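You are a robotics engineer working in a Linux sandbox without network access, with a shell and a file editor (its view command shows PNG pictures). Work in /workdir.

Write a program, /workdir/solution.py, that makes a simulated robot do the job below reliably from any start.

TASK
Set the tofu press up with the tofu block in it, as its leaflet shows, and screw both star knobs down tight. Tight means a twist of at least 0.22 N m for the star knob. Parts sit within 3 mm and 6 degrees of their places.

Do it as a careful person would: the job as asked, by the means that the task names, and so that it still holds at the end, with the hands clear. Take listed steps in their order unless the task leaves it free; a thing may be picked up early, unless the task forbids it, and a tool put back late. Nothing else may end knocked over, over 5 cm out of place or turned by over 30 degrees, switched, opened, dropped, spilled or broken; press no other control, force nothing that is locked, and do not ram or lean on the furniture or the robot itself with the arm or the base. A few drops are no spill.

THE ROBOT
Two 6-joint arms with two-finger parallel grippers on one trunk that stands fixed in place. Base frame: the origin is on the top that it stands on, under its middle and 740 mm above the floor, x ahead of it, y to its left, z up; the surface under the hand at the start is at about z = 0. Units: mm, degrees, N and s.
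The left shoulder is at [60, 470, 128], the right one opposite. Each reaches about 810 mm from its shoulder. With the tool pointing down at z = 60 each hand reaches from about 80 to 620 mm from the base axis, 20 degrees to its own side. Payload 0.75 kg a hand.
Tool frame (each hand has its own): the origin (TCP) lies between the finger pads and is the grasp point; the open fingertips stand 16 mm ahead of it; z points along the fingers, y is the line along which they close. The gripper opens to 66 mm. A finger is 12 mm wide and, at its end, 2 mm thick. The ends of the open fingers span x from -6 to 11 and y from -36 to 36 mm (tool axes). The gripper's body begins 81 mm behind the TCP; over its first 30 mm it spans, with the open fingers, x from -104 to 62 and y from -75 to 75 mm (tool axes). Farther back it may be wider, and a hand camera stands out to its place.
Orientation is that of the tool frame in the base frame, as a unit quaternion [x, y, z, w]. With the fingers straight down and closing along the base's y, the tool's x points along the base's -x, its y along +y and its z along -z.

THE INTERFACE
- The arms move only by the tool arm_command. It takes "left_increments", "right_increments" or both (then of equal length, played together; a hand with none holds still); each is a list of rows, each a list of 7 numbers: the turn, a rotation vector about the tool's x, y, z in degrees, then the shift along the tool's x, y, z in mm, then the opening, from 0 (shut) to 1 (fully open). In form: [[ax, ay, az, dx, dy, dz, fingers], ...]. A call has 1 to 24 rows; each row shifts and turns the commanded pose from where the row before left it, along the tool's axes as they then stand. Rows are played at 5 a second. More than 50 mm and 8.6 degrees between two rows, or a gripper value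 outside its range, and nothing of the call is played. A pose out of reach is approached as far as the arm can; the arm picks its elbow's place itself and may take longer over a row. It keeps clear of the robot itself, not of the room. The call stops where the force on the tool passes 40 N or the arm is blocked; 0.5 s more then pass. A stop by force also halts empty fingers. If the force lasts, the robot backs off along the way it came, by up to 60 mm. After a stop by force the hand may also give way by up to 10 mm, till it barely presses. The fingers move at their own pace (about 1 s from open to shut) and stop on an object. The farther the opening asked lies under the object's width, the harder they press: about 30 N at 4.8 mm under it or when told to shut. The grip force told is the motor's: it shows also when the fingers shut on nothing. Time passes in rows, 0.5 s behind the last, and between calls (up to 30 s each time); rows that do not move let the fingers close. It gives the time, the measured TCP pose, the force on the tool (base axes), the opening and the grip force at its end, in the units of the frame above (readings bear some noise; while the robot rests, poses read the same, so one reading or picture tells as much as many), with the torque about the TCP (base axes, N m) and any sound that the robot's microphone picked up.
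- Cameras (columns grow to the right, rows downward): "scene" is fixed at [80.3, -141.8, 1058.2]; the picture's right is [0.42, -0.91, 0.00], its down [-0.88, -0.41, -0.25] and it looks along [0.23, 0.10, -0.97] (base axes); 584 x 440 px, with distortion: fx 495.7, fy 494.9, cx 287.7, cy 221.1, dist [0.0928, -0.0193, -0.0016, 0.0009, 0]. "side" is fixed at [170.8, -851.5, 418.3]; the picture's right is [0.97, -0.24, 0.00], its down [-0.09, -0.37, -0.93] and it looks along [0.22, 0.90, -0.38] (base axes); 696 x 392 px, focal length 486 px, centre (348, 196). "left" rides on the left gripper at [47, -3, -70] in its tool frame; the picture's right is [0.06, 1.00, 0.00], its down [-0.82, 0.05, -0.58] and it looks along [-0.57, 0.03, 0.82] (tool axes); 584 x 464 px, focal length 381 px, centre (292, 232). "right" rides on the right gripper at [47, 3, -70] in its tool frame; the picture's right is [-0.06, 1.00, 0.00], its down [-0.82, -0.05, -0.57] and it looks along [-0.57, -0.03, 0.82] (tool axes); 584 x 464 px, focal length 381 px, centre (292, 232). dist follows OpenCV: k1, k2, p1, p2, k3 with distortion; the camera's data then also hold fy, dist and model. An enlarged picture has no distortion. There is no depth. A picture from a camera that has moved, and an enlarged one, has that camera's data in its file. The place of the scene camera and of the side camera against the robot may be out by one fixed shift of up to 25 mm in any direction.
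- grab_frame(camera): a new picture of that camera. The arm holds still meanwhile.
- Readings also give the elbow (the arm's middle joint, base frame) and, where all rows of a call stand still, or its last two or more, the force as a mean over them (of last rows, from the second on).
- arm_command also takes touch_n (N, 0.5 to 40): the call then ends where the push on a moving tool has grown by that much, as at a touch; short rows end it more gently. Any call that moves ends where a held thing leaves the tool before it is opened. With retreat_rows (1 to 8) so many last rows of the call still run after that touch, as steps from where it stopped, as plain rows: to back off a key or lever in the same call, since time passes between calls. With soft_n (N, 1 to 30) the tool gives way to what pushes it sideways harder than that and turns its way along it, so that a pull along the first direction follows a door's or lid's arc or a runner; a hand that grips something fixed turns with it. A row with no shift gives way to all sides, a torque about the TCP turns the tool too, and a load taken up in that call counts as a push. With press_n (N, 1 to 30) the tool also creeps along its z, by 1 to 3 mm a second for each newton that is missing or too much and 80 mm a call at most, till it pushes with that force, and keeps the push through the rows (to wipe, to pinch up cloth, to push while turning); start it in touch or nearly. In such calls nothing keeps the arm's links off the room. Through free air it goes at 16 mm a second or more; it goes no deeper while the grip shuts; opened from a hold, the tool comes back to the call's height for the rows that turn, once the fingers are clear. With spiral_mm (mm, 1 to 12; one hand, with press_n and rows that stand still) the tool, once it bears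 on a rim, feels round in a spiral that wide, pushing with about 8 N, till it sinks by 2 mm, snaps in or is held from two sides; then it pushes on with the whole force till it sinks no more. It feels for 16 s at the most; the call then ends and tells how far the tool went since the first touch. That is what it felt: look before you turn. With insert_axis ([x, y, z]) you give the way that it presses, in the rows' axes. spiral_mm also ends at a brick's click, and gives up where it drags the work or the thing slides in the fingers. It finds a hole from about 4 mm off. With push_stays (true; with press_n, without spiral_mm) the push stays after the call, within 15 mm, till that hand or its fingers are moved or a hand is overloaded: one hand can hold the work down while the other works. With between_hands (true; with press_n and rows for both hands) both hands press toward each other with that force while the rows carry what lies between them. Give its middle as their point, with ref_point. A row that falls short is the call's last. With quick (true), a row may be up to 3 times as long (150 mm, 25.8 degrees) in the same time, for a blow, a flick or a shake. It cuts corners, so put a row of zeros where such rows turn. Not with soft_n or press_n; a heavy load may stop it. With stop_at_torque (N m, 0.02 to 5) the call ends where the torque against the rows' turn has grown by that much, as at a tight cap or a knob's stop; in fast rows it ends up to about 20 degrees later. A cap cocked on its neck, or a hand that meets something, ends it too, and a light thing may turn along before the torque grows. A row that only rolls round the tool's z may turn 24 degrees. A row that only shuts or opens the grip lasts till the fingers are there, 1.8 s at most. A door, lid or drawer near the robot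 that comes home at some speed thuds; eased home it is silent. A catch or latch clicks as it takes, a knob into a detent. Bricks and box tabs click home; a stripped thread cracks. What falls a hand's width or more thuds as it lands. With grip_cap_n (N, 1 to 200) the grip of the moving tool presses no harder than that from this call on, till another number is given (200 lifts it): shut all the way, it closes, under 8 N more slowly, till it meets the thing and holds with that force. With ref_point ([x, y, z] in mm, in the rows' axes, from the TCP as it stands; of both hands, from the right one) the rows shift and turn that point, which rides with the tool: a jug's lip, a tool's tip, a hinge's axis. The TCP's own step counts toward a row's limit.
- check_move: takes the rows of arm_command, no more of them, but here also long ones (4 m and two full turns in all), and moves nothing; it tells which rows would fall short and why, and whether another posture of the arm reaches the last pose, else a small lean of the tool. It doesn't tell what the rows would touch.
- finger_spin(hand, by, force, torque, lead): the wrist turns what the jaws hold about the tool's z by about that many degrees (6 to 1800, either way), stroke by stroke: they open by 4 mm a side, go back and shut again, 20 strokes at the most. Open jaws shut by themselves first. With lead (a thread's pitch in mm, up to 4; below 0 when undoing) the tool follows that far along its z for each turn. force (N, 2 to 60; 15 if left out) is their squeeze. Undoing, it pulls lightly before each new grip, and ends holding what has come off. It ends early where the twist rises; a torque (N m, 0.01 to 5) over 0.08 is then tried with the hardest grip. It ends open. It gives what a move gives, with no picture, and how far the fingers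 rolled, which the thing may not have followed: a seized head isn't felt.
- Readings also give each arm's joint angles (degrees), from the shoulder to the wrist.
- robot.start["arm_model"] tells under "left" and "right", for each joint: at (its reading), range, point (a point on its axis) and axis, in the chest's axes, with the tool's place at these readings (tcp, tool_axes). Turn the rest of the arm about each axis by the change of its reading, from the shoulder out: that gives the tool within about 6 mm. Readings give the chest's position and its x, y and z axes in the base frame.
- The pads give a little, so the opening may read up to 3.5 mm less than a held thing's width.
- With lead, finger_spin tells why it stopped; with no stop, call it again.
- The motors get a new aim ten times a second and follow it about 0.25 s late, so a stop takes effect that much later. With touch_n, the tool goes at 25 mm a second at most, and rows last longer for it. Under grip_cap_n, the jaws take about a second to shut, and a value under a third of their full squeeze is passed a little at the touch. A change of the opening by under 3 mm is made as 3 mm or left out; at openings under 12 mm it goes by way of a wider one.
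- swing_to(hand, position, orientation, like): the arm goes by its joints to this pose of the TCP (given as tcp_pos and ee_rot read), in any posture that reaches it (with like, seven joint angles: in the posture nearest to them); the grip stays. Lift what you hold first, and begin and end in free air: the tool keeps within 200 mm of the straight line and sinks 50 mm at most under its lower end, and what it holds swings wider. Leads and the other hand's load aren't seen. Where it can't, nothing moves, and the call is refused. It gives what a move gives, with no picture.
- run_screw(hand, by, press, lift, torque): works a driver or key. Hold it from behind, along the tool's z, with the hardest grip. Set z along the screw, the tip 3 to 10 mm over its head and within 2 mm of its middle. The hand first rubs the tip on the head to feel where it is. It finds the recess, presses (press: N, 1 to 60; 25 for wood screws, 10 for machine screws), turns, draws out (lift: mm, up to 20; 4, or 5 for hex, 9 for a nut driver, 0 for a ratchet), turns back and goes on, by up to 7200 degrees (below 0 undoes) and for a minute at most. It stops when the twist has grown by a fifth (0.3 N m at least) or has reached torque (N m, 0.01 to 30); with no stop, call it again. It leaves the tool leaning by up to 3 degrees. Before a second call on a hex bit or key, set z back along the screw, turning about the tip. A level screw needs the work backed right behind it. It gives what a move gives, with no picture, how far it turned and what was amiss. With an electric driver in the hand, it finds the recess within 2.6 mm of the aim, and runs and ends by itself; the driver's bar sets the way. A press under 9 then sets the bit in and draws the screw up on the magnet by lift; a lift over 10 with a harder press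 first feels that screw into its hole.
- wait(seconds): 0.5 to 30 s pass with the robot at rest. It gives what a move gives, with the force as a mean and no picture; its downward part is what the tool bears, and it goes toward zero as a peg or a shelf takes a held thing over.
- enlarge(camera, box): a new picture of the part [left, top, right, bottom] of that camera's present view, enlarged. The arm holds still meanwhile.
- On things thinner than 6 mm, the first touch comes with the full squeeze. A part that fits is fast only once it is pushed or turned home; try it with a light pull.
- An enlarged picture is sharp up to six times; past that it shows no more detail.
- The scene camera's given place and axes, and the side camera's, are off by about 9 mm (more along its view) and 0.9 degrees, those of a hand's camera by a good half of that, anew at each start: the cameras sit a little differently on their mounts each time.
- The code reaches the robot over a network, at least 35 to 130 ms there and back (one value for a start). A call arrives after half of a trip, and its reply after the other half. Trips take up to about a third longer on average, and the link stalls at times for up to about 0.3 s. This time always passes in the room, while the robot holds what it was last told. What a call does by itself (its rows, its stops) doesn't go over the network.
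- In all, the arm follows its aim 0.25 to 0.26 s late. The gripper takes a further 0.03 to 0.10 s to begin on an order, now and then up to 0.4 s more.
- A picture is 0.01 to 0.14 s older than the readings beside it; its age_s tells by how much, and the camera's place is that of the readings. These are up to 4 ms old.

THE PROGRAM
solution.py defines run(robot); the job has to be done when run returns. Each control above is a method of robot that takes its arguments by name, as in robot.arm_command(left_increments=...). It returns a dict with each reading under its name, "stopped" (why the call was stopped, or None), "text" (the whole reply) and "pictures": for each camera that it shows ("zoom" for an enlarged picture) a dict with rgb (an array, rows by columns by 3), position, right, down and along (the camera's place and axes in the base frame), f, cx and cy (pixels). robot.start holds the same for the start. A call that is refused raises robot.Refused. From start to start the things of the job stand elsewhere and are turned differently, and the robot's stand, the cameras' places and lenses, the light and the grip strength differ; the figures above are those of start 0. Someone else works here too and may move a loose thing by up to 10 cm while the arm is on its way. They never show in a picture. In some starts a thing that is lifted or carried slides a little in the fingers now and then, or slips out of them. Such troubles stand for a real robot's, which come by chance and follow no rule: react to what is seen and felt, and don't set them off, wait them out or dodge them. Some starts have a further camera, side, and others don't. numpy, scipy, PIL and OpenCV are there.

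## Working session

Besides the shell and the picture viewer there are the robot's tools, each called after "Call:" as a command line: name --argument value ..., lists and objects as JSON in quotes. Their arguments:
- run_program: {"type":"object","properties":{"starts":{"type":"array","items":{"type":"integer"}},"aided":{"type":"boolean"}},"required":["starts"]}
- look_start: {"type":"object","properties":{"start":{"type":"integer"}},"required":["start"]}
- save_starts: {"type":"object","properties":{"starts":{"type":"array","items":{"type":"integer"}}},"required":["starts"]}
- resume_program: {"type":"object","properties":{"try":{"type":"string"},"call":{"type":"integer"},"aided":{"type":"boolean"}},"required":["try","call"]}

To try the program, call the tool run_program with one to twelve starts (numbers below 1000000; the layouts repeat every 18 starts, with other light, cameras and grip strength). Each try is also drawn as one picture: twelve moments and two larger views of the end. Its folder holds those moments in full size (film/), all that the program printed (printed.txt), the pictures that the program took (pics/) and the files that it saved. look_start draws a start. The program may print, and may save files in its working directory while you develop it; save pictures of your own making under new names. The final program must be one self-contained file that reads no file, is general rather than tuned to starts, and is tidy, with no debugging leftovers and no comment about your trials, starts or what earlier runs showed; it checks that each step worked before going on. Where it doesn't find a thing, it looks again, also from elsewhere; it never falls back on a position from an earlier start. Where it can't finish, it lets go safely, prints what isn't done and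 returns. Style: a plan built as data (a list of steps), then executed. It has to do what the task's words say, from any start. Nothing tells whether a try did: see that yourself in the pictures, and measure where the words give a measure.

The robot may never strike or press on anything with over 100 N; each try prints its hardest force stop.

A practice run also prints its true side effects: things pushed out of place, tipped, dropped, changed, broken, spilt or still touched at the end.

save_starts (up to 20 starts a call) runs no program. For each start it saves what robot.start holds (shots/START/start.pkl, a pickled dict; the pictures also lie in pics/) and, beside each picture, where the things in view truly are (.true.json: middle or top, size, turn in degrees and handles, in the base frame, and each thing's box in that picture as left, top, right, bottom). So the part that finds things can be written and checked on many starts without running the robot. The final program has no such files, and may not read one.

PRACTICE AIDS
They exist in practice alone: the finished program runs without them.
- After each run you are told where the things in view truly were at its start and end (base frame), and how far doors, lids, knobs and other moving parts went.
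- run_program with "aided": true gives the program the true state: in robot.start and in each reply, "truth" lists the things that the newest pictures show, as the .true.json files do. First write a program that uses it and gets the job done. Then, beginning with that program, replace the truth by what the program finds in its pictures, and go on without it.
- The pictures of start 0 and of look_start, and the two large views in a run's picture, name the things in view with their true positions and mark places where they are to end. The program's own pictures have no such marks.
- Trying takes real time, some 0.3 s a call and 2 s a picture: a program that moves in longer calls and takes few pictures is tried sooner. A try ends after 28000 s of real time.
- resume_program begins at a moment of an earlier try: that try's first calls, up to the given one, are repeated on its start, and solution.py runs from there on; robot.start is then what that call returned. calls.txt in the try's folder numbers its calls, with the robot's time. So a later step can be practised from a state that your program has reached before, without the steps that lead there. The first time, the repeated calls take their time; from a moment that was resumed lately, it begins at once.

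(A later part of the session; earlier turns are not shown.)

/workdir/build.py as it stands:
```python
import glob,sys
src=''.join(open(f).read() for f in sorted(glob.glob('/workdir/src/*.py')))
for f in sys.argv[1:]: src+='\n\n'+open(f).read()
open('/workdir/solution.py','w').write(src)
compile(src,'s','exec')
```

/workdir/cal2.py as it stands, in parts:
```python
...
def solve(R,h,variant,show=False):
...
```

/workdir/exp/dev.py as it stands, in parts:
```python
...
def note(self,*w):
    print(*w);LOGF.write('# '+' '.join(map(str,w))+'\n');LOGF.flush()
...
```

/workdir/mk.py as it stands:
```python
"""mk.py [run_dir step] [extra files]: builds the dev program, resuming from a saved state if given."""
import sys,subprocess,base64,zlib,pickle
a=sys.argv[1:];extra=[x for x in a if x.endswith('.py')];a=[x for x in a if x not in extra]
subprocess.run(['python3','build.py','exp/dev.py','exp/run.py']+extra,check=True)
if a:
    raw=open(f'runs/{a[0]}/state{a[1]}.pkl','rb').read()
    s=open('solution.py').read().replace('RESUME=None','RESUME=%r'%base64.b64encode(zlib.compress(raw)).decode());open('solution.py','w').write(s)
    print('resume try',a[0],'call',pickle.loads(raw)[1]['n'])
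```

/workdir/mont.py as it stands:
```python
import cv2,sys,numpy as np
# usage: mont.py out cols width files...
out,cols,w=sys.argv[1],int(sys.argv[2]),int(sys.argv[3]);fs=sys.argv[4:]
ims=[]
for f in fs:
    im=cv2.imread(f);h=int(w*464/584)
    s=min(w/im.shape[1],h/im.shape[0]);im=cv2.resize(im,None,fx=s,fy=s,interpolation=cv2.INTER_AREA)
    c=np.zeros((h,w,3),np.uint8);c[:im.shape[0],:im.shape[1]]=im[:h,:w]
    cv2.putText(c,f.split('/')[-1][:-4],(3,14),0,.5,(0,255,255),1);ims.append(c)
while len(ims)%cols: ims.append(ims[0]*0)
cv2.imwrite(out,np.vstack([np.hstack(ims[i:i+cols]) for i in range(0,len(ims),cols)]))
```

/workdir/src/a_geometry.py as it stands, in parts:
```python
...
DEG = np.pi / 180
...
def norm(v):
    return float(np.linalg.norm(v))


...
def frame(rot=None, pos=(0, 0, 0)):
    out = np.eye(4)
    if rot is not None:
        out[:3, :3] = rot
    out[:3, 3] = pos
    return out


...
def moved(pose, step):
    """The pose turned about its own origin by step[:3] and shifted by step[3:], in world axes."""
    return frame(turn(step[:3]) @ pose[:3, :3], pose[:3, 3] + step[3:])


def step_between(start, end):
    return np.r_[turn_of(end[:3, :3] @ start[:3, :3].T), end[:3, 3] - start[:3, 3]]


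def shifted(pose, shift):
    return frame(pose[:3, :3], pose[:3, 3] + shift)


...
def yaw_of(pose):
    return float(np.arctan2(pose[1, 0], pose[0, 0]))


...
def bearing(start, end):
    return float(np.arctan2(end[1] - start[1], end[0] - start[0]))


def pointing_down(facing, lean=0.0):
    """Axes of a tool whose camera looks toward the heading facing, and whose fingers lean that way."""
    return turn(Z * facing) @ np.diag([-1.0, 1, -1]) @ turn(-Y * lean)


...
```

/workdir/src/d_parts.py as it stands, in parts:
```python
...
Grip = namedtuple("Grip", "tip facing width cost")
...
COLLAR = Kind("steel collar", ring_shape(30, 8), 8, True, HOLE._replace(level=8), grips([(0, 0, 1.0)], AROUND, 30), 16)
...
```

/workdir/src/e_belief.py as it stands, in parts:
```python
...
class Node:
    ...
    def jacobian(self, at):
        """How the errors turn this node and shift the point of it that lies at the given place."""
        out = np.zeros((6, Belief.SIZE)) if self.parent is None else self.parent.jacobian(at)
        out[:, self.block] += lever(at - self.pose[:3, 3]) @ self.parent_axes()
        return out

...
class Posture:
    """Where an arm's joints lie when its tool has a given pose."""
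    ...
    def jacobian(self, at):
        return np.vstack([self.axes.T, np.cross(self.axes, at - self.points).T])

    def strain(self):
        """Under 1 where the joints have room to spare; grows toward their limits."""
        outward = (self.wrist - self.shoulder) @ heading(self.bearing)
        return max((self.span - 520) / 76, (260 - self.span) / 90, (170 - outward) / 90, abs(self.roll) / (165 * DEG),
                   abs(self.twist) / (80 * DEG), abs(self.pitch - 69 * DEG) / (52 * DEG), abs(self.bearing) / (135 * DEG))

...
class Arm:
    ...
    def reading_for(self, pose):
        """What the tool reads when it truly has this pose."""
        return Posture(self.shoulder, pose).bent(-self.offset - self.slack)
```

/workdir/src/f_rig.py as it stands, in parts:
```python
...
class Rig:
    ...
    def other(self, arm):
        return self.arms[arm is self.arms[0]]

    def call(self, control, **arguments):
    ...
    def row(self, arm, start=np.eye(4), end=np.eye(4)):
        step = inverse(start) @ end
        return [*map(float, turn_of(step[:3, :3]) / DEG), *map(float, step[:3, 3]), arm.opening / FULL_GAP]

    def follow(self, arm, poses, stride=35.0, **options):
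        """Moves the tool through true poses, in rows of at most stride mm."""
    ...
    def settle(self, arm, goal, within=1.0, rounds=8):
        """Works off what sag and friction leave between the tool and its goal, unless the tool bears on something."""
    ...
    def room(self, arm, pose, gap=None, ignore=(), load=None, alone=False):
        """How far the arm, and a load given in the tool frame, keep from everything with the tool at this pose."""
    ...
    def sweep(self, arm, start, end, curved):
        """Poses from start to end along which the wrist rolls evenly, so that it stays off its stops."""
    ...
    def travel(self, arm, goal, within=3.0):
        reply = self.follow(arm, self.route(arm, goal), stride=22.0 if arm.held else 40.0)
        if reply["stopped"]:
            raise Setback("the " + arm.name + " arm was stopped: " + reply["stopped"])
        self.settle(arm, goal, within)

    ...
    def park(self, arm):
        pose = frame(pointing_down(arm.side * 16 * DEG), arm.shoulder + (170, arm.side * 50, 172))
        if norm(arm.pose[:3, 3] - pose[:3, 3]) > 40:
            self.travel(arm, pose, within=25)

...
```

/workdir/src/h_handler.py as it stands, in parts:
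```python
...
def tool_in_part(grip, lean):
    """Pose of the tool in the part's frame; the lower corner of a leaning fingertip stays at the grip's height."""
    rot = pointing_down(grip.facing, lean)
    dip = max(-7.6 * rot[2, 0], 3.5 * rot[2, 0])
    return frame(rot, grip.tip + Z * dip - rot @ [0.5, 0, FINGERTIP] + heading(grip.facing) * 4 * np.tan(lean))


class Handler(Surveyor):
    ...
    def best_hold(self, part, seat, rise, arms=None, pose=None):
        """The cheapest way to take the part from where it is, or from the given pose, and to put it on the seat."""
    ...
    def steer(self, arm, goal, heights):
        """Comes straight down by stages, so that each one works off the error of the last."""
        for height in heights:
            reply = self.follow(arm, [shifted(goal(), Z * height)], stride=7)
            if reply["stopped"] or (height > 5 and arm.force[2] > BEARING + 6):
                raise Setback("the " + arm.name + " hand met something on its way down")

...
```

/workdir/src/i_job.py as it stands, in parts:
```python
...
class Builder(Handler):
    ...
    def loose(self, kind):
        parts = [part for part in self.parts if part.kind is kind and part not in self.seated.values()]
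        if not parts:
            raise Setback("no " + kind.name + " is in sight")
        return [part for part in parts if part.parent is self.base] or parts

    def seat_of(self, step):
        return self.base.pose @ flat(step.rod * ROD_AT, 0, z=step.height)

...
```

```bash
cd /workdir && python3 mont.py tmp/m.png 2 700 runs/048_start40/fit231.jpg runs/048_start40/fit232.jpg runs/048_start40/fit133.jpg runs/048_start40/fit134.jpg; c() { sed 's/  */ /g; s/np.float64(\(-\?[0-9]*\.[0-9]\)[0-9e-]*)/\1/g' | cut -c1-${1:-170}; }; grep -A400 "== 4 " runs/048_start39/fits.txt | grep -v "down" | c 150 | sed -n 1,48p
```

```text
# == 4 put the pressing board on the rods call 198 cpu 19
fit067 right pressing board ok sh 0.95 n 239 sur 0.2 rot [-0.01 0.05 -0.2 ] pos [-0.21 0.08 -0.02] TRUE-est [2. 3. 0.] tilt 0
# hold pressing board right 0.86 [ 0. 0. 17.] 0.0 lean 6 
fit068 right pressing board ok sh 0.97 n 270 sur 0.8 rot [0.08 0.01 0.13] pos [0.35 1.01 0.36] TRUE-est [ 2. 2. -0.] tilt 0
# grip pressing board 17.4 200 [ 2.07 -0.2 32.74] [1.3 0.1 7.2]
fit069 right pressing board ok sh 0.93 n 123 sur 0.4 rot [ 0.68 -0.87 -0.23] pos [ 0.29 0.4 -0.09] TRUE-est [3. 2. 0.] tilt 1
# load [ 1.63 -0.11 32.85] 1.4 17.4
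fit070 left base ok sh 0.79 n 224 sur 0.2 rot [ 0.01 -0.09 -0.01] pos [0.36 0.2 0.45] TRUE-est [ 0. 0. -1.] tilt 0
fit071 left base ok sh 0.82 n 232 sur 8.4 rot [0.07 0.06 0.03] pos [-0.67 0.93 0.22] TRUE-est [ 1. -0. -1.] tilt 0
fit072 left pressing board ok sh 0.77 n 146 sur 1.7 rot [-0.09 0.08 -0.12] pos [1.29 0.18 0.89] TRUE-est [ 1. 1. -1.] tilt 0
fit073 right pressing board ok sh 0.95 n 119 sur 0.9 rot [ 0.06 -0.09 -0.04] pos [ 0.11 0.12 -0.73] TRUE-est [ 1. 1. -0.] tilt 0
# load [ 1.45 -0.22 32.9 ] 0.1 17.4
fit074 left base ok sh 0.78 n 218 sur 3.6 rot [-0.04 -0.05 -0.08] pos [ 0.09 -0.53 -0.18] TRUE-est [ 1. 1. -0.] tilt 0
fit075 left base ok sh 0.84 n 236 sur 2.1 rot [-0.03 0. -0.05] pos [-0.1 -0.21 -0.04] TRUE-est [ 1. 1. -0.] tilt 0
fit076 left pressing board ok sh 0.68 n 149 sur 0.3 rot [-0.05 0.14 0.09] pos [-0.1 -0.13 -0.51] TRUE-est [0. 1. 0.] tilt 0
fit077 right pressing board ok sh 0.95 n 120 sur 0.9 rot [ 0.1 -0.15 -0.05] pos [0.08 0.06 0.35] TRUE-est [-0. 1. -0.] tilt 0
# load [ 1.47 -0.24 33.11] 0.0 17.4
# over [ 0.08 -0.07 -0.16 -0.65 -0.05 3.85]
# then [ 0.85 50.85 0.27 0.17] [3.4 5.7 0.2]
fit078 left base ok sh 0.80 n 181 sur 0.1 rot [ 0.02 -0.01 0.01] pos [ 0.18 0.03 -0.09] TRUE-est [ 1. 1. -0.] tilt 0
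fit079 left base ok sh 0.84 n 187 sur 0.3 rot [ 0.03 -0.03 0.03] pos [0.03 0.1 0.12] TRUE-est [ 1. 1. -0.] tilt 0
fit080 left pressing board ok sh 0.76 n 211 sur 0.7 rot [-0.05 0.15 -0.06] pos [ 0.43 0.37 -0.52] TRUE-est [0. 0. 0.] tilt 0
fit081 right pressing board ok sh 0.94 n 117 sur 0.7 rot [ 0.01 -0.08 0.01] pos [ 0.01 -0.3 0.32] TRUE-est [ 1. 0. -0.] tilt 0
# load [ 1.14 -0.28 33.15] 0.3 17.4
# now [ 0.49 50.55 0.21 0.23]
fit082 left base ok sh 0.78 n 165 sur 0.4 rot [ 0. -0.02 0.05] pos [0.03 0.1 0.14] TRUE-est [ 1. 1. -0.] tilt 0
fit083 right base ok sh 0.86 n 56 sur 1.8 rot [ 0.03 0.02 -0.18] pos [ 0.67 -0.19 0.08] TRUE-est [ 0. 1. -0.] tilt 0
fit084 left pressing board ok sh 0.80 n 237 sur 1.1 rot [-0.1 0.33 0.12] pos [ 0.24 -0.19 -0.01] TRUE-est [ 1. -0. -0.] tilt 0
fit085 right pressing board ok sh 0.91 n 98 sur 1.8 rot [-0.08 0.15 -0.07] pos [-0.27 -0.46 0.47] TRUE-est [ 2. 0. -1.] tilt 0
# load [ 1.48 0. 32.5 ] 0.3 17.4
fit086 left base ok sh 0.78 n 152 sur 0.4 rot [-0.02 -0. -0.04] pos [-0.09 -0.09 0.06] TRUE-est [ 1. 1. -0.] tilt 0
fit087 right base ok sh 0.98 n 54 sur 0.1 rot [0.01 0.02 0.02] pos [-0.14 0.09 0.04] TRUE-est [ 1. 1. -0.] tilt 0
fit088 left pressing board ok sh 0.72 n 243 sur 9.1 rot [-0.58 0.35 -0.57] pos [-0.39 2.92 1.14] TRUE-est [ 1. -3. -1.] tilt 0
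fit089 right pressing board ok sh 0.62 n 109 sur 19.9 rot [-0.67 0.37 -0.35] pos [-0.75 -0.4 1.56] TRUE-est [ 1. -2. -2.] tilt 0
# load [-0.79 0.74 31.01] 1.2 17.4
# NOTE home {1: 0.4, -1: -2.4} [3.13 1.17] [-2. -3.5 0.8] boa73 sle0 sle0 kno0 kno0
fit090 left base ok sh 0.74 n 151 sur 0.5 rot [-0.02 -0. -0.03] pos [-0.08 -0.13 0.04] TRUE-est [ 1. 1. -0.] tilt 0
fit091 right base ok sh 0.95 n 40 sur 0.2 rot [ 0.01 0. -0.02] pos [0.07 0.03 0.01] TRUE-est [ 1. 1. -0.] tilt 0
fit092 left pressing board ok sh 0.68 n 241 sur 1.5 rot [-0. 0.01 -0.14] pos [-0.31 1.31 0.05] TRUE-est [ 1. -4. -1.] tilt 0
fit093 right pressing board ok sh 0.78 n 93 sur 8.2 rot [0.08 0.25 0.4 ] pos [ 0.26 -0.36 -0.27] TRUE-est [ 1. -3. -1.] tilt 0
# load [-1.5 0.53 31.64] 1.8 17.4
fit094 left base ok sh 0.74 n 149 sur 4.5 rot [-0.07 -0. -0.05] pos [ 0.25 -0.82 -0.34] TRUE-est [ 0. -0. -0.] tilt 0
fit095 right base ok sh 0.88 n 58 sur 1.2 rot [0.01 0.01 0.07] pos [-0.32 0.22 -0.02] TRUE-est [ 1. -1. -0.] tilt 0
fit096 left pressing board ok sh 0.78 n 232 sur 5.9 rot [-0.13 -0.17 0.04] pos [ 0.24 -3.14 -0.76] TRUE-est [ 1. -0. -1.] tilt 1
fit097 right pressing board ok sh 0.85 n 95 sur 17.6 rot [-0.55 0.61 -0.34] pos [-0.76 -0.85 1.21] TRUE-est [ 2. 0. -3.] tilt 1
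# load [ 1.64 0.98 30.76] 0.2 17.4
# NOTE home {1: -3.6, -1: -2.9} [-1.74 2.09] [-0.1 12.3 1.6] boa73 sle0 sle0 kno0 kno0
fit098 left base ok sh 0.50 n 148 sur 0.2 rot [-0. -0.01 -0.01] pos [-0.08 0.02 0.03] TRUE-est [-0. -3. -0.] tilt 0
```

View /workdir/tmp/m.png

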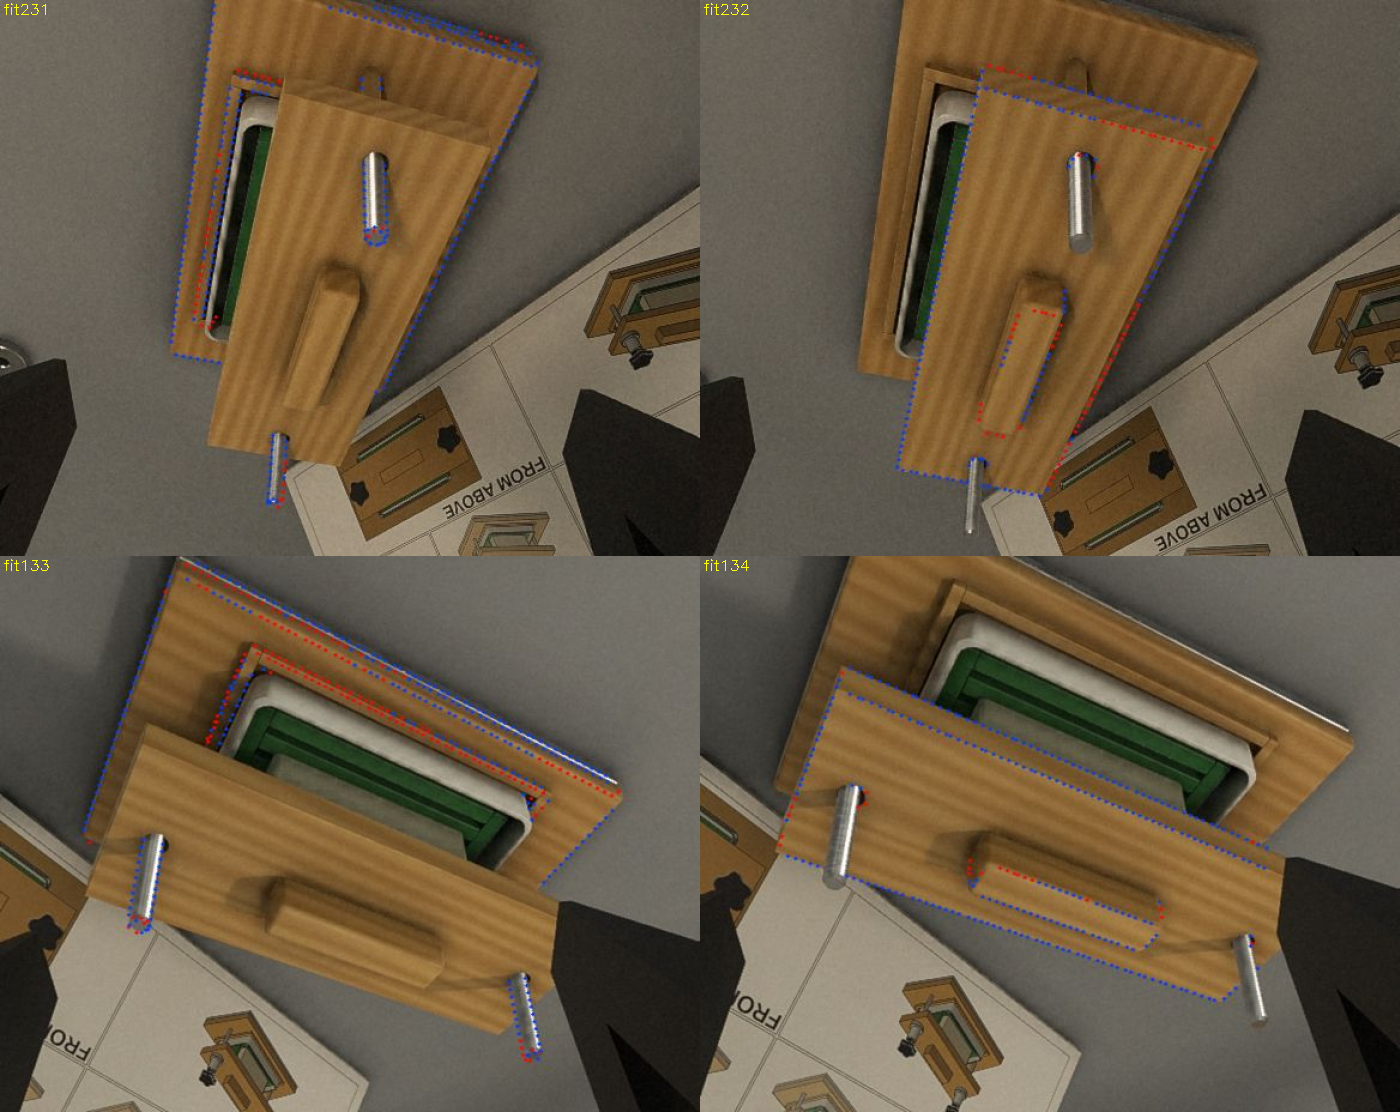

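```bash
cd /workdir && for r in runs/048* runs/029*; do echo -n "${r##*/} "; python3 - $r <<'EOF'
import sys,re
L=open(sys.argv[1]+'/fits.txt').read().split('\n');last=None;out=''
for l in L:
    if 'down' in l and l.startswith('#') and '[' in l: last=l[l.index('[')+1:l.index(']')].split()
    if 'CONFIRM' in l and any(k in l for k in('pan','grid','tofu')):
        v=l[l.index('[')+1:-1].split();out+=f" {l.split()[3]} rel({last[0]},{last[1]}) conf {v[0]} y{v[2]} |"
print(out)
EOF
done; grep -B12 "CONFIRM draining" runs/048_start43/fits.txt | sed 's/  */ /g' | cut -c1-150
```

```text
048_start38  pan rel(0.02,-0.55) conf 1.29 y0.1 |
048_start39  pan rel(0.33,-0.81) conf 0.75 y0.32 | grid rel(-0.,-1.26) conf 1.67 y0.13 | block rel(0.03,-0.) conf 0.63 y0.1 |
048_start40  pan rel(-0.04,-0.08) conf 0.34 y0.22 | grid rel(0.96,-0.) conf 1.5 y0.02 | block rel(1.06,-0.94) conf 2.28 y0.17 |
048_start41  pan rel(1.17,0.56) conf 1.08 y0.03 | grid rel(-0.31,0.54) conf 1.2 y0.17 | block rel(-0.42,-1.63) conf 4.33 y0.08 | block rel(0.25,0.3) conf 1.34 y0.16 |
048_start42  pan rel(1.02,-0.9) conf 1.32 y0.26 | grid rel(-0.18,-1.08) conf 1.18 y0.09 | block rel(-1.07,0.31) conf 0.3 y0.17 |
048_start43  pan rel(-0.52,-0.34) conf 0.51 y0.2 | grid rel(0.18,-1.52) conf 1.19 y0.15 | block rel(0.32,-0.77) conf 1.86 y0.41 |
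029_start34  pan rel(-0.07,-0.27) conf 0.26 y0.35 | grid rel(0.36,0.19) conf 0.95 y0.05 | block rel(-0.13,-0.06) conf 0.76 y0.07 |
029_start35  pan rel(0.74,0.05) conf 1.3 y0.07 | grid rel(-0.1,0.07) conf 0.85 y0.13 | block rel(0.28,-0.88) conf 1.67 y0.33 |
029_start36  pan rel(0.66,0.05) conf 0.51 y0.06 | grid rel(0.25,-1.05) conf 1.31 y0.14 | block rel(0.53,0.84) conf 0.58 y0.58 |
029_start37  pan rel(1.06,0.75) conf 0.87 y0.19 | grid rel(-0.49,2.07) conf 3. y0.05 | grid rel(1.28,-0.14) conf 2.04 y0.14 | block rel(-0.14,-1.39) conf 1.29 y0.01 |
fit069 left draining grid ok sh 0.80 n 150 sur 0.6 rot [-0.03 -0.02 0.06] pos [ 0.18 -0.37 0.08] TRUE-est [-3. 3. 0.] tilt 0
# load [-60.45 -0.04 24.19] 0.3 31.0
fit070 right base ok sh 0.89 n 334 sur 3.3 rot [ 0.04 0.01 -0.07] pos [0.33 0.17 0.29] TRUE-est [-3. 3. -0.] tilt 0
fit071 left base ok sh 0.94 n 213 sur 1.6 rot [-0.03 -0.1 -0.04] pos [0.23 0.08 0.2 ] TRUE-est [-3. 3. -0.] tilt 0
fit072 right draining grid ok sh 0.79 n 332 sur 0.6 rot [0.13 0.12 0. ] pos [-0.07 0.97 -0.55] TRUE-est [-2. 2. 0.] tilt 0
fit073 left draining grid ok sh 0.82 n 149 sur 1.4 rot [-0.08 -0. 0.09] pos [ 0.05 -0.69 0.41] TRUE-est [-2. 3. -0.] tilt 0
# load [-60.41 -0.04 24.17] 0.2 31.0
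# down [-0.14 -0.82 1.39] [-0.2 -0.7 0.5] 0.6
# down [ 0.18 -1.32 0.8 ] [ 0.2 -0.3 6. ] 2.0
# down [ 0.18 -1.52 0.7 ] [ 0.6 -0.5 13.8] 3.9
fit074 left base ok sh 0.74 n 459 sur 2.0 rot [ 0. 0.03 -0.02] pos [ 1.01 -0.52 -1.5 ] TRUE-est [-3. 3. 1.] tilt 0
fit075 left draining grid ok sh 0.94 n 303 sur 0.2 rot [ 0.11 -0.18 0.09] pos [ 0.49 0.62 -0.04] TRUE-est [-3. 3. 1.] tilt 0
# CONFIRM draining grid True [ 1.19 -0.07 0.15 0.21]
```

```bash
cd /workdir && cat > exp/t_reach.py <<'EOF'
def t_reach(self,step):
    part=min(self.loose(COLLAR),key=lambda p:norm(p.pose[:2,3]));arm=self.arms[1]
    self.note('NOTE joints',self.robot.start['arm_model']['right']['range'])
    self.park(self.arms[0])
    for arm in self.arms[::-1]:
        hold=self.best_hold(part,self.seat_of(PLAN[6]),60,arms=[arm])
        if not hold.arm: continue
        self.travel(arm,shifted(part.pose@hold.local,Z*60))
        r=self.call('check_move',**{arm.name+'_increments':[self.row(arm,arm.read,arm.reading_for(part.pose@hold.local))]}) if 0 else self.robot.check_move(**{arm.name+'_increments':[self.row(arm,arm.read,arm.reading_for(part.pose@hold.local))]})
        self.note('NOTE',{k:v for k,v in r.items() if k not in('truth','pictures')})
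        for facing in range(0,360,30):
            out=[]
            for lean in(0,12,24,36):
                pose=part.pose@tool_in_part(Grip(np.array([0,0,1.]),facing*DEG-yaw_of(part.pose),30,0),lean*DEG)
                p=Posture(arm.shoulder,pose)
                if p.strain()>1: out.append('-');continue
                rows=[];last=arm.read
                for q in self.sweep(arm,arm.pose,shifted(pose,Z*60),False)[-20:]+[pose]:
                    q=arm.reading_for(q);rows.append(self.row(arm,last,q));last=q
                t=self.robot.check_move(**{arm.name+'_increments':rows})['text']
                out.append((round(self.room(arm,pose,46,[part],alone=True)),t[:60] if 'short' in t else 'ok'))
            self.note('NOTE',arm.name,facing,out)
        self.park(arm)
PLAN=PLAN[:6]+[PLAN[6]._replace(action=t_reach)]
EOF
python3 mk.py 048_start39 6 exp/t_reach.py
```

```text
resume try 048_start39 call 404
```

Call:
resume_program --try "048_start39" --call 404 --aided true

```text
start 39: the program ran to its end; ended at 447 s after 99 calls; force stops 0; side effects: none; picture: runs/049_start39/film.png
truly, at the start (base frame, mm): press base middle [314.0, 2.0, 66.0], turned 84.0 degrees; drip pan middle [442.0, 417.0, 11.0], turned -71.0 degrees; draining grid middle [190.0, 292.0, 19.0], turned 24.0 degrees; tofu block middle [255.0, 448.0, 25.0], turned -83.0 degrees; pressing board middle [485.0, -304.0, 17.0], turned 69.0 degrees; steel collar middle [132.0, -119.0, 4.0], turned 142.0 degrees; spacer sleeve middle [314.0, -337.0, 12.0], turned -124.0 degrees; steel collar middle [79.0, 24.0, 4.0], turned -110.0 degrees; spacer sleeve middle [445.0, -64.0, 12.0], turned -142.0 degrees; star knob middle [147.0, -212.0, 11.0], turned -5.0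 degrees; star knob middle [79.0, -261.0, 11.0], turned 135.0 degrees; tofu dish middle [255.0, 448.0, 5.0], turned -83.0 degrees; light switch rocker middle [684.0, 500.0, 453.0], turned to 7.0 degrees (shut -7.0, open 7.0)
truly, at the end (base frame, mm): press base middle [314.0, -5.0, 66.0], turned 85.0 degrees; drip pan middle [315.0, -5.0, 31.0], turned -94.0 degrees; draining grid middle [314.0, -5.0, 43.0], turned -95.0 degrees; tofu block middle [314.0, -4.0, 53.0], turned -94.0 degrees; pressing board middle [313.0, -6.0, 91.0], turned 86.0 degrees; steel collar middle [320.0, 86.0, 92.0], turned 151.0 degrees; spacer sleeve middle [314.0, -337.0, 12.0], turned -124.0 degrees; steel collar middle [79.0, 24.0, 4.0], turned -110.0 degrees; spacer sleeve middle [445.0, -64.0, 12.0], turned -142.0 degrees; star knob middle [147.0, -212.0, 11.0], turned -5.0 degrees; star knob middle [79.0, -261.0, 11.0], turned 135.0 degrees; tofu dish middle [255.0, 448.0, 5.0], turned -83.0 degrees; salt pot middle [257.0, -740.0, 21.0], turned -90.0 degrees; juice glass middle [347.0, -740.0, 43.0], turned -90.0 degrees; oil cruet middle [367.0, -840.0, 46.0], turned -90.0 degrees
truly, parts that move: light switch rocker turns from -7 (shut) to 7 (open) degrees: 7 at the start, 7 to 7 on the way, 7 at the end
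```

```bash
cd /workdir && ./kl 049_start39 700; grep -h "tofu block.*TRUE\|draining.*TRUE\|base.*TRUE" runs/048_start43/fits.txt | sed -n '20,45p' | sed 's/  */ /g; s/ rot.*TRUE-est//' | cut -c1-80
```

```text
# == 6 put a steel collar on the second rod call 405 cpu 1
# NOTE joints [[-175.0, 175.0], [-104.0, 70.0], [0.0, 0.0], [2.0, 178.0], [-175.0, 175.0], [-105.0, 126.0], [-175.0, 175.0]]
# NOTE {'stopped': None, 'text': "right hand would fall short: row 1 (row 1: the arm would meet the robot's body; short by 12.0 mm and 0.0 degrees; no clear posture reaches the last pose from here; it does with the tool turned by [-11.0, -10.0, 2.0] degrees about the base axes)", 'right hand would fall short': "row 1 (row 1: the arm would meet the robot's body; short by 12.0 mm and 0.0 degrees; no clear posture reaches the last pose from here; it does with the tool turned by [-11.0, -10.0, 2.0] degrees about the base axes)"}
# NOTE right 0 [(-24, 'ok'), (-32, 'right hand would fall short: row 16 (row 16: the arm would m'), (-25, 'right hand would fall short: row 7, 8, 9, 10, 11, 12, 13, 14'), (-35, 'right hand would fall short: row 5, 6, 7, 8, 9, 10, 11, 12, ')]
# NOTE right 30 [(-24, 'ok'), (-37, 'right hand would fall short: row 8, 12, 13 (row 8: the arm w'), (-30, 'right hand would fall short: row 6, 7, 8, 9, 10, 11, 12, 13,'), (-32, 'right hand would fall short: row 5, 6, 7, 8, 9, 10, 11, 12, ')]
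# NOTE right 60 [(-9, 'right hand would fall short: row 11 (row 11: the arm would m'), (-20, 'right hand would fall short: row 7, 8, 9, 10, 11 (row 7: the'), (-29, 'right hand would fall short: row 6, 7, 8, 9, 10, 11, 12 (row'), (-32, 'right hand would fall short: row 6, 7, 8, 9, 10, 11, 12, 13 ')]
# NOTE right 90 [(-17, 'right hand would fall short: row 9 (row 9: the arm would mee'), (-22, 'right hand would fall short: row 8, 9 (row 8: the arm would '), (-16, 'right hand would fall short: row 6, 7, 8 (row 6: the arm wou'), '-']
# NOTE right 120 [(-17, 'right hand would fall short: row 6 (row 6: the arm would mee'), (-13, 'right hand would fall short: row 6 (row 6: the arm would mee'), (-9, 'right hand would fall short: row 5 (row 5: the arm would mee'), (-6, 'right hand would fall short: row 6 (row 6: the arm would mee')]
# NOTE right 150 [(-11, 'right hand would fall short: row 4 (row 4: the arm would mee'), (-5, 'right hand would fall short: row 4 (row 4: the arm would mee'), (3, 'right hand would fall short: row 4 (row 4: the arm would mee'), (10, 'right hand would fall short: row 5 (row 5: the arm would mee')]
# NOTE right 180 [(1, 'right hand would fall short: row 2, 3 (row 2: the arm would '), (12, 'right hand would fall short: row 2 (row 2: the arm would mee'), (21, 'ok'), (28, 'ok')]
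# NOTE right 210 [(1, 'right hand would fall short: row 1, 2, 3 (row 1: the arm wou'), (12, 'right hand would fall short: row 3 (row 3: the arm would mee'), (23, 'ok'), (28, 'ok')]
# NOTE right 240 [(-9, 'right hand would fall short: row 2, 3, 4, 5 (row 2: the arm '), (-2, 'ok'), (6, 'ok'), '-']
# NOTE right 270 ['-', '-', '-', '-']
# NOTE right 300 [(-17, 'right hand would fall short: row 19 (row 19: the arm would m'), (-20, 'right hand would fall short: row 18, 19 (row 18: the arm wou'), (-14, 'right hand would fall short: row 17, 18, 19 (row 17: the arm'), '-']
# NOTE right 330 [(-11, 'right hand would fall short: row 17 (row 17: the arm would m'), (-21, 'right hand would fall short: row 18 (row 18: the arm would m'), (-27, 'right hand would fall short: row 17, 18 (row 17: the arm wou'), (-28, 'right hand would fall short: row 8, 9, 10, 11, 12, 13, 14, 1')]
# NOTE {'stopped': None, 'text': 'every row is in reach', 'every row is in reach': ''}
# NOTE left 0 [(-24, 'ok'), (-32, 'left hand would fall short: row 15 (row 15: the arm would me'), (-25, 'left hand would fall short: row 9, 10, 11, 12, 13, 14, 15 (r'), (-35, 'left hand would fall short: row 8, 9, 10, 11, 12, 13, 14, 15')]
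# NOTE left 30 [(-24, 'ok'), (-37, 'left hand would fall short: row 17 (row 17: the arm would me'), (-30, 'left hand would fall short: row 13, 14, 15, 16, 17 (row 13: '), (-32, 'left hand would fall short: row 8, 9, 10, 11, 12, 13, 14, 15')]
# NOTE left 60 [(-9, 'left hand would fall short: row 18 (row 18: the arm would me'), (-20, 'left hand would fall short: row 18 (row 18: the arm would me'), (-29, 'left hand would fall short: row 18, 19 (row 18: the arm woul'), (-32, 'left hand would fall short: row 17, 18, 19 (row 17: the arm ')]
# NOTE left 90 ['-', '-', '-', '-']
# NOTE left 120 [(-17, 'left hand would fall short: row 6 (row 6: the arm would meet'), (-13, 'left hand would fall short: row 7 (row 7: the arm would meet'), (-9, 'left hand would fall short: row 7 (row 7: the arm would meet'), (-6, 'left hand would fall short: row 7 (row 7: the arm would meet')]
# NOTE left 150 [(-11, 'left hand would fall short: row 5 (row 5: the arm would meet'), (-5, 'left hand would fall short: row 5 (row 5: the arm would meet'), (3, 'ok'), (10, 'ok')]
# NOTE left 180 [(1, 'left hand would fall short: row 4, 5 (row 4: the arm would m'), (12, 'left hand would fall short: row 4 (row 4: the arm would meet'), (21, 'ok'), (28, 'ok')]
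# NOTE left 210 [(1, 'left hand would fall short: row 4, 5 (row 4: the arm would m'), (12, 'left hand would fall short: row 3 (row 3: the arm would meet'), (23, 'ok'), (28, 'ok')]
# NOTE left 240 [(-9, 'left hand would fall short: row 5 (row 5: the arm would meet'), (-2, 'left hand would fall short: row 5 (row 5: the arm would meet'), (6, 'left hand would fall short: row 4 (row 4: the arm would meet'), (13, 'left hand would fall short: row 4 (row 4: the arm would meet')]
# NOTE left 270 [(-17, 'left hand would fall short: row 7 (row 7: the arm would meet'), (-13, 'left hand would fall short: row 7 (row 7: the arm would meet'), (-8, 'left hand would fall short: row 7 (row 7: the arm would meet'), '-']
# NOTE left 300 [(-17, 'left hand would fall short: row 10 (row 10: the arm would me'), (-20, 'left hand would fall short: row 10 (row 10: the arm would me'), (-14, 'left hand would fall short: row 10, 11 (row 10: the arm woul'), (-17, 'left hand would fall short: row 12, 13 (row 12: the arm woul')]
# NOTE left 330 [(-11, 'left hand would fall short: row 12 (row 12: the arm would me'), (-21, 'left hand would fall short: row 12 (row 12: the arm would me'), (-27, 'left hand would fall short: row 9, 10, 11, 12, 13 (row 9: th'), (-28, 'left hand would fall short: row 9, 10, 11, 12, 13, 14, 15 (r')]
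fit063 left draining grid ok sh 0.94 n 306 sur 1.7 [-2. 5. -1.] tilt 0
fit064 left draining grid ok sh 0.90 n 291 sur 0.8 [-2. 3. -1.] tilt 0
fit065 left draining grid ok sh 0.83 n 159 sur 0.1 [-2. 3. 0.] tilt 1
fit066 right base ok sh 0.87 n 332 sur 1.9 [-4. 3. -1.] tilt 0
fit067 left base ok sh 0.94 n 233 sur 1.9 [-2. 3. -1.] tilt 0
fit068 right draining grid ok sh 0.79 n 331 sur 1.1 [-2. 2. 1.] tilt 0
fit069 left draining grid ok sh 0.80 n 150 sur 0.6 [-3. 3. 0.] tilt 0
fit070 right base ok sh 0.89 n 334 sur 3.3 [-3. 3. -0.] tilt 0
fit071 left base ok sh 0.94 n 213 sur 1.6 [-3. 3. -0.] tilt 0
fit072 right draining grid ok sh 0.79 n 332 sur 0.6 [-2. 2. 0.] tilt 0
fit073 left draining grid ok sh 0.82 n 149 sur 1.4 [-2. 3. -0.] tilt 0
fit074 left base ok sh 0.74 n 459 sur 2.0 [-3. 3. 1.] tilt 0
fit075 left draining grid ok sh 0.94 n 303 sur 0.2 [-3. 3. 1.] tilt 0
fit076 left tofu block ok sh 0.89 n 160 sur 1.1 [-2. 2. -1.] tilt 0 [98.0, 56.0,
fit077 left tofu block ok sh 1.00 n 141 sur 1.3 [-3. 1. -1.] tilt 0 [98.0, 56.0,
fit078 left tofu block BAD sh 0.96 n 82 sur 54.0 [-2. 1. -0.] tilt 1 [98.0, 56.0
fit079 left tofu block ok sh 0.99 n 82 sur 4.6 [-2. -1. 1.] tilt 1 [98.0, 56.0, 
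fit080 right base ok sh 0.92 n 395 sur 2.4 [-4. 3. -1.] tilt 0
fit081 left base ok sh 1.00 n 93 sur 0.5 [-2. 3. -0.] tilt 0
fit082 right tofu block ok sh 0.80 n 198 sur 9.9 [-3. 4. 0.] tilt 1 [98.0, 56.0,
fit083 left tofu block ok sh 0.99 n 86 sur 10.1 [-2. 3. 1.] tilt 1 [98.0, 56.0, 
fit084 right base ok sh 0.89 n 401 sur 3.5 [-3. 3. -0.] tilt 0
fit085 left base ok sh 0.98 n 123 sur 3.0 [-2. 3. -1.] tilt 0
fit086 right tofu block ok sh 0.76 n 207 sur 2.6 [-3. 4. 0.] tilt 1 [98.0, 56.0,
fit087 left tofu block ok sh 0.89 n 84 sur 2.7 [-2. 4. 0.] tilt 1 [98.0, 56.0, 4
fit088 left base ok sh 0.79 n 462 sur 0.6 [-2. 4. 0.] tilt 0
```

```bash
cd /workdir && cat > exp/t_settle.py <<'EOF'
def settleA(self,arm,goal,within,rounds):
    for n,gain in enumerate([1.0]+[0.7]*(rounds-1)):
        step=step_between(arm.pose,goal)
        if norm(step[3:5])<within and abs(step[5])<within+1 and norm(step[:3])<(0.3+0.4*within)*DEG: break
        self.follow(arm,[moved(arm.pose,gain*step)],stride=10)
    return n
def settleB(self,arm,goal,within,rounds):
    gains=np.ones(6);last=None
    for n in range(rounds):
        step=step_between(arm.pose,goal)
        if norm(step[3:5])<within and abs(step[5])<within+1 and norm(step[:3])<(0.3+0.4*within)*DEG: break
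        J=arm.posture.jacobian(arm.pose[:3,3]);q=np.linalg.solve(J,step)
        if last is not None: gains=np.where(q*last>0.7*last**2,np.minimum(gains*1.6,3.0),0.7)
        last=q
        self.follow(arm,[moved(arm.pose,J@(gains*q))],stride=10)
    return n
def t_settle(self,step):
    rng=np.random.default_rng(0)
    for arm,at,lean in((self.arms[0],(380,20,190),18),(self.arms[1],(250,0,190),0)):
        self.park(self.other(arm))
        g0=frame(pointing_down(bearing(arm.shoulder,at)+0.5,lean*DEG),at)
        self.travel(arm,shifted(g0,Z*15))
        for name,f in(('A',settleA),('B',settleB)):
            out=[]
            for k in range(6):
                g=shifted(g0,np.r_[rng.normal(0,1.5,2),0])
                self.follow(arm,[shifted(g0,Z*14)],stride=7);self.settle(arm,shifted(g0,Z*12),within=1.5,rounds=4)
                self.steer(arm,lambda:g,(8,4))
                e0=step_between(arm.pose,shifted(g,Z*1.5))[3:]
                n=f(self,arm,shifted(g,Z*1.5),0.5,12);e=step_between(arm.pose,shifted(g,Z*1.5))[3:]
                out.append(f"{norm(e0[:2]):.1f}>{norm(e[:2]):.1f}/z{e[2]:.1f}/n{n}")
            self.note('NOTE',arm.name,name,*out)
        arm2=arm;J=arm.posture.jacobian(arm.pose[:3,3])
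        for j in range(3):
            log=[]
            for s in [1]*6+[-1]*9:
                b=arm.pose;q=np.zeros(6);q[j]=s*0.1*DEG
                self.follow(arm,[moved(arm.pose,J@q)]);log.append(int(round(np.linalg.solve(J,step_between(b,arm.pose))[j]/DEG*100)))
            self.note('NOTE joint',j,log)
PLAN=PLAN[:6]+[PLAN[6]._replace(action=t_settle)]
EOF
python3 mk.py 048_start39 6 exp/t_settle.py
```

```text
resume try 048_start39 call 404
```

Call:
resume_program --try "048_start39" --call 404 --aided true

```text
start 39: the program ran to its end; ended at 713 s after 383 calls; force stops 0; side effects: none; picture: runs/050_start39/film.png
truly, at the start (base frame, mm): press base middle [314.0, 2.0, 66.0], turned 84.0 degrees; drip pan middle [442.0, 417.0, 11.0], turned -71.0 degrees; draining grid middle [190.0, 292.0, 19.0], turned 24.0 degrees; tofu block middle [255.0, 448.0, 25.0], turned -83.0 degrees; pressing board middle [485.0, -304.0, 17.0], turned 69.0 degrees; steel collar middle [132.0, -119.0, 4.0], turned 142.0 degrees; spacer sleeve middle [314.0, -337.0, 12.0], turned -124.0 degrees; steel collar middle [79.0, 24.0, 4.0], turned -110.0 degrees; spacer sleeve middle [445.0, -64.0, 12.0], turned -142.0 degrees; star knob middle [147.0, -212.0, 11.0], turned -5.0 degrees; star knob middle [79.0, -261.0, 11.0], turned 135.0 degrees; tofu dish middle [255.0, 448.0, 5.0], turned -83.0 degrees; light switch rocker middle [684.0, 500.0, 453.0], turned to 7.0 degrees (shut -7.0, open 7.0)
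truly, at the end (base frame, mm): press base middle [314.0, -5.0, 66.0], turned 85.0 degrees; drip pan middle [315.0, -5.0, 31.0], turned -94.0 degrees; draining grid middle [314.0, -5.0, 43.0], turned -95.0 degrees; tofu block middle [314.0, -4.0, 53.0], turned -94.0 degrees; pressing board middle [313.0, -6.0, 91.0], turned 86.0 degrees; steel collar middle [320.0, 86.0, 92.0], turned 151.0 degrees; spacer sleeve middle [314.0, -337.0, 12.0], turned -124.0 degrees; steel collar middle [79.0, 24.0, 4.0], turned -110.0 degrees; spacer sleeve middle [445.0, -64.0, 12.0], turned -142.0 degrees; star knob middle [147.0, -212.0, 11.0], turned -5.0 degrees; star knob middle [79.0, -261.0, 11.0], turned 135.0 degrees; tofu dish middle [255.0, 448.0, 5.0], turned -83.0 degrees; tofu press leaflet middle [577.0, 61.0, 133.0], turned -89.0 degrees
truly, parts that move: light switch rocker turns from -7 (shut) to 7 (open) degrees: 7 at the start, 7 to 7 on the way, 7 at the end
```

```bash
cd /workdir && ./kl 050_start39 300
```

```text
# == 6 put a steel collar on the second rod call 405 cpu 0
# NOTE left A 0.6>0.3/z-0.7/n1 0.5>0.2/z0.6/n9 1.0>0.5/z0.6/n3 2.1>0.4/z-0.1/n6 0.8>0.2/z0.5/n2 0.5>0.2/z0.6/n3
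# NOTE left B 0.6>0.3/z-1.4/n2 0.1>0.1/z-0.9/n0 1.1>0.4/z-1.5/n11 0.9>0.5/z2.0/n11 0.4>0.4/z-0.7/n0 0.9>1.5/z-1.7/n11
# NOTE joint 0 [8, 8, 10, 15, 5, 0, 1, 1, 0, -6, -2, -23, -2, -7, -16]
# NOTE joint 1 [-2, 4, 4, 14, 2, -2, 0, 6, 25, -2, 1, 11, -2, -4, -3]
# NOTE joint 2 [4, 5, 5, 51, 19, 0, 4, 0, -6, -9, -12, -68, 2, 31, -2]
# NOTE right A 0.8>0.4/z-1.4/n6 1.1>0.5/z-0.6/n1 1.1>0.4/z-0.3/n5 0.8>1.9/z-0.8/n11 1.3>0.3/z-1.8/n11 0.2>0.2/z-0.9/n5
# NOTE right B 0.9>0.4/z-1.2/n8 1.2>0.5/z-0.5/n11 1.5>0.2/z0.9/n4 0.6>0.9/z-9.8/n11 1.2>0.5/z-1.2/n11 1.5>0.4/z-0.6/n4
# NOTE joint 0 [3, 15, 3, 15, 3, 19, -2, 2, -4, 2, -22, -4, -20, -5, -17]
# NOTE joint 1 [0, -17, 6, 7, 1, -3, 2, 0, -8, 5, 0, 0, -2, -2, -1]
# NOTE joint 2 [25, -3, -5, -3, 15, -15, 38, -5, -9, -4, -13, 14, -3, -36, -7]
```

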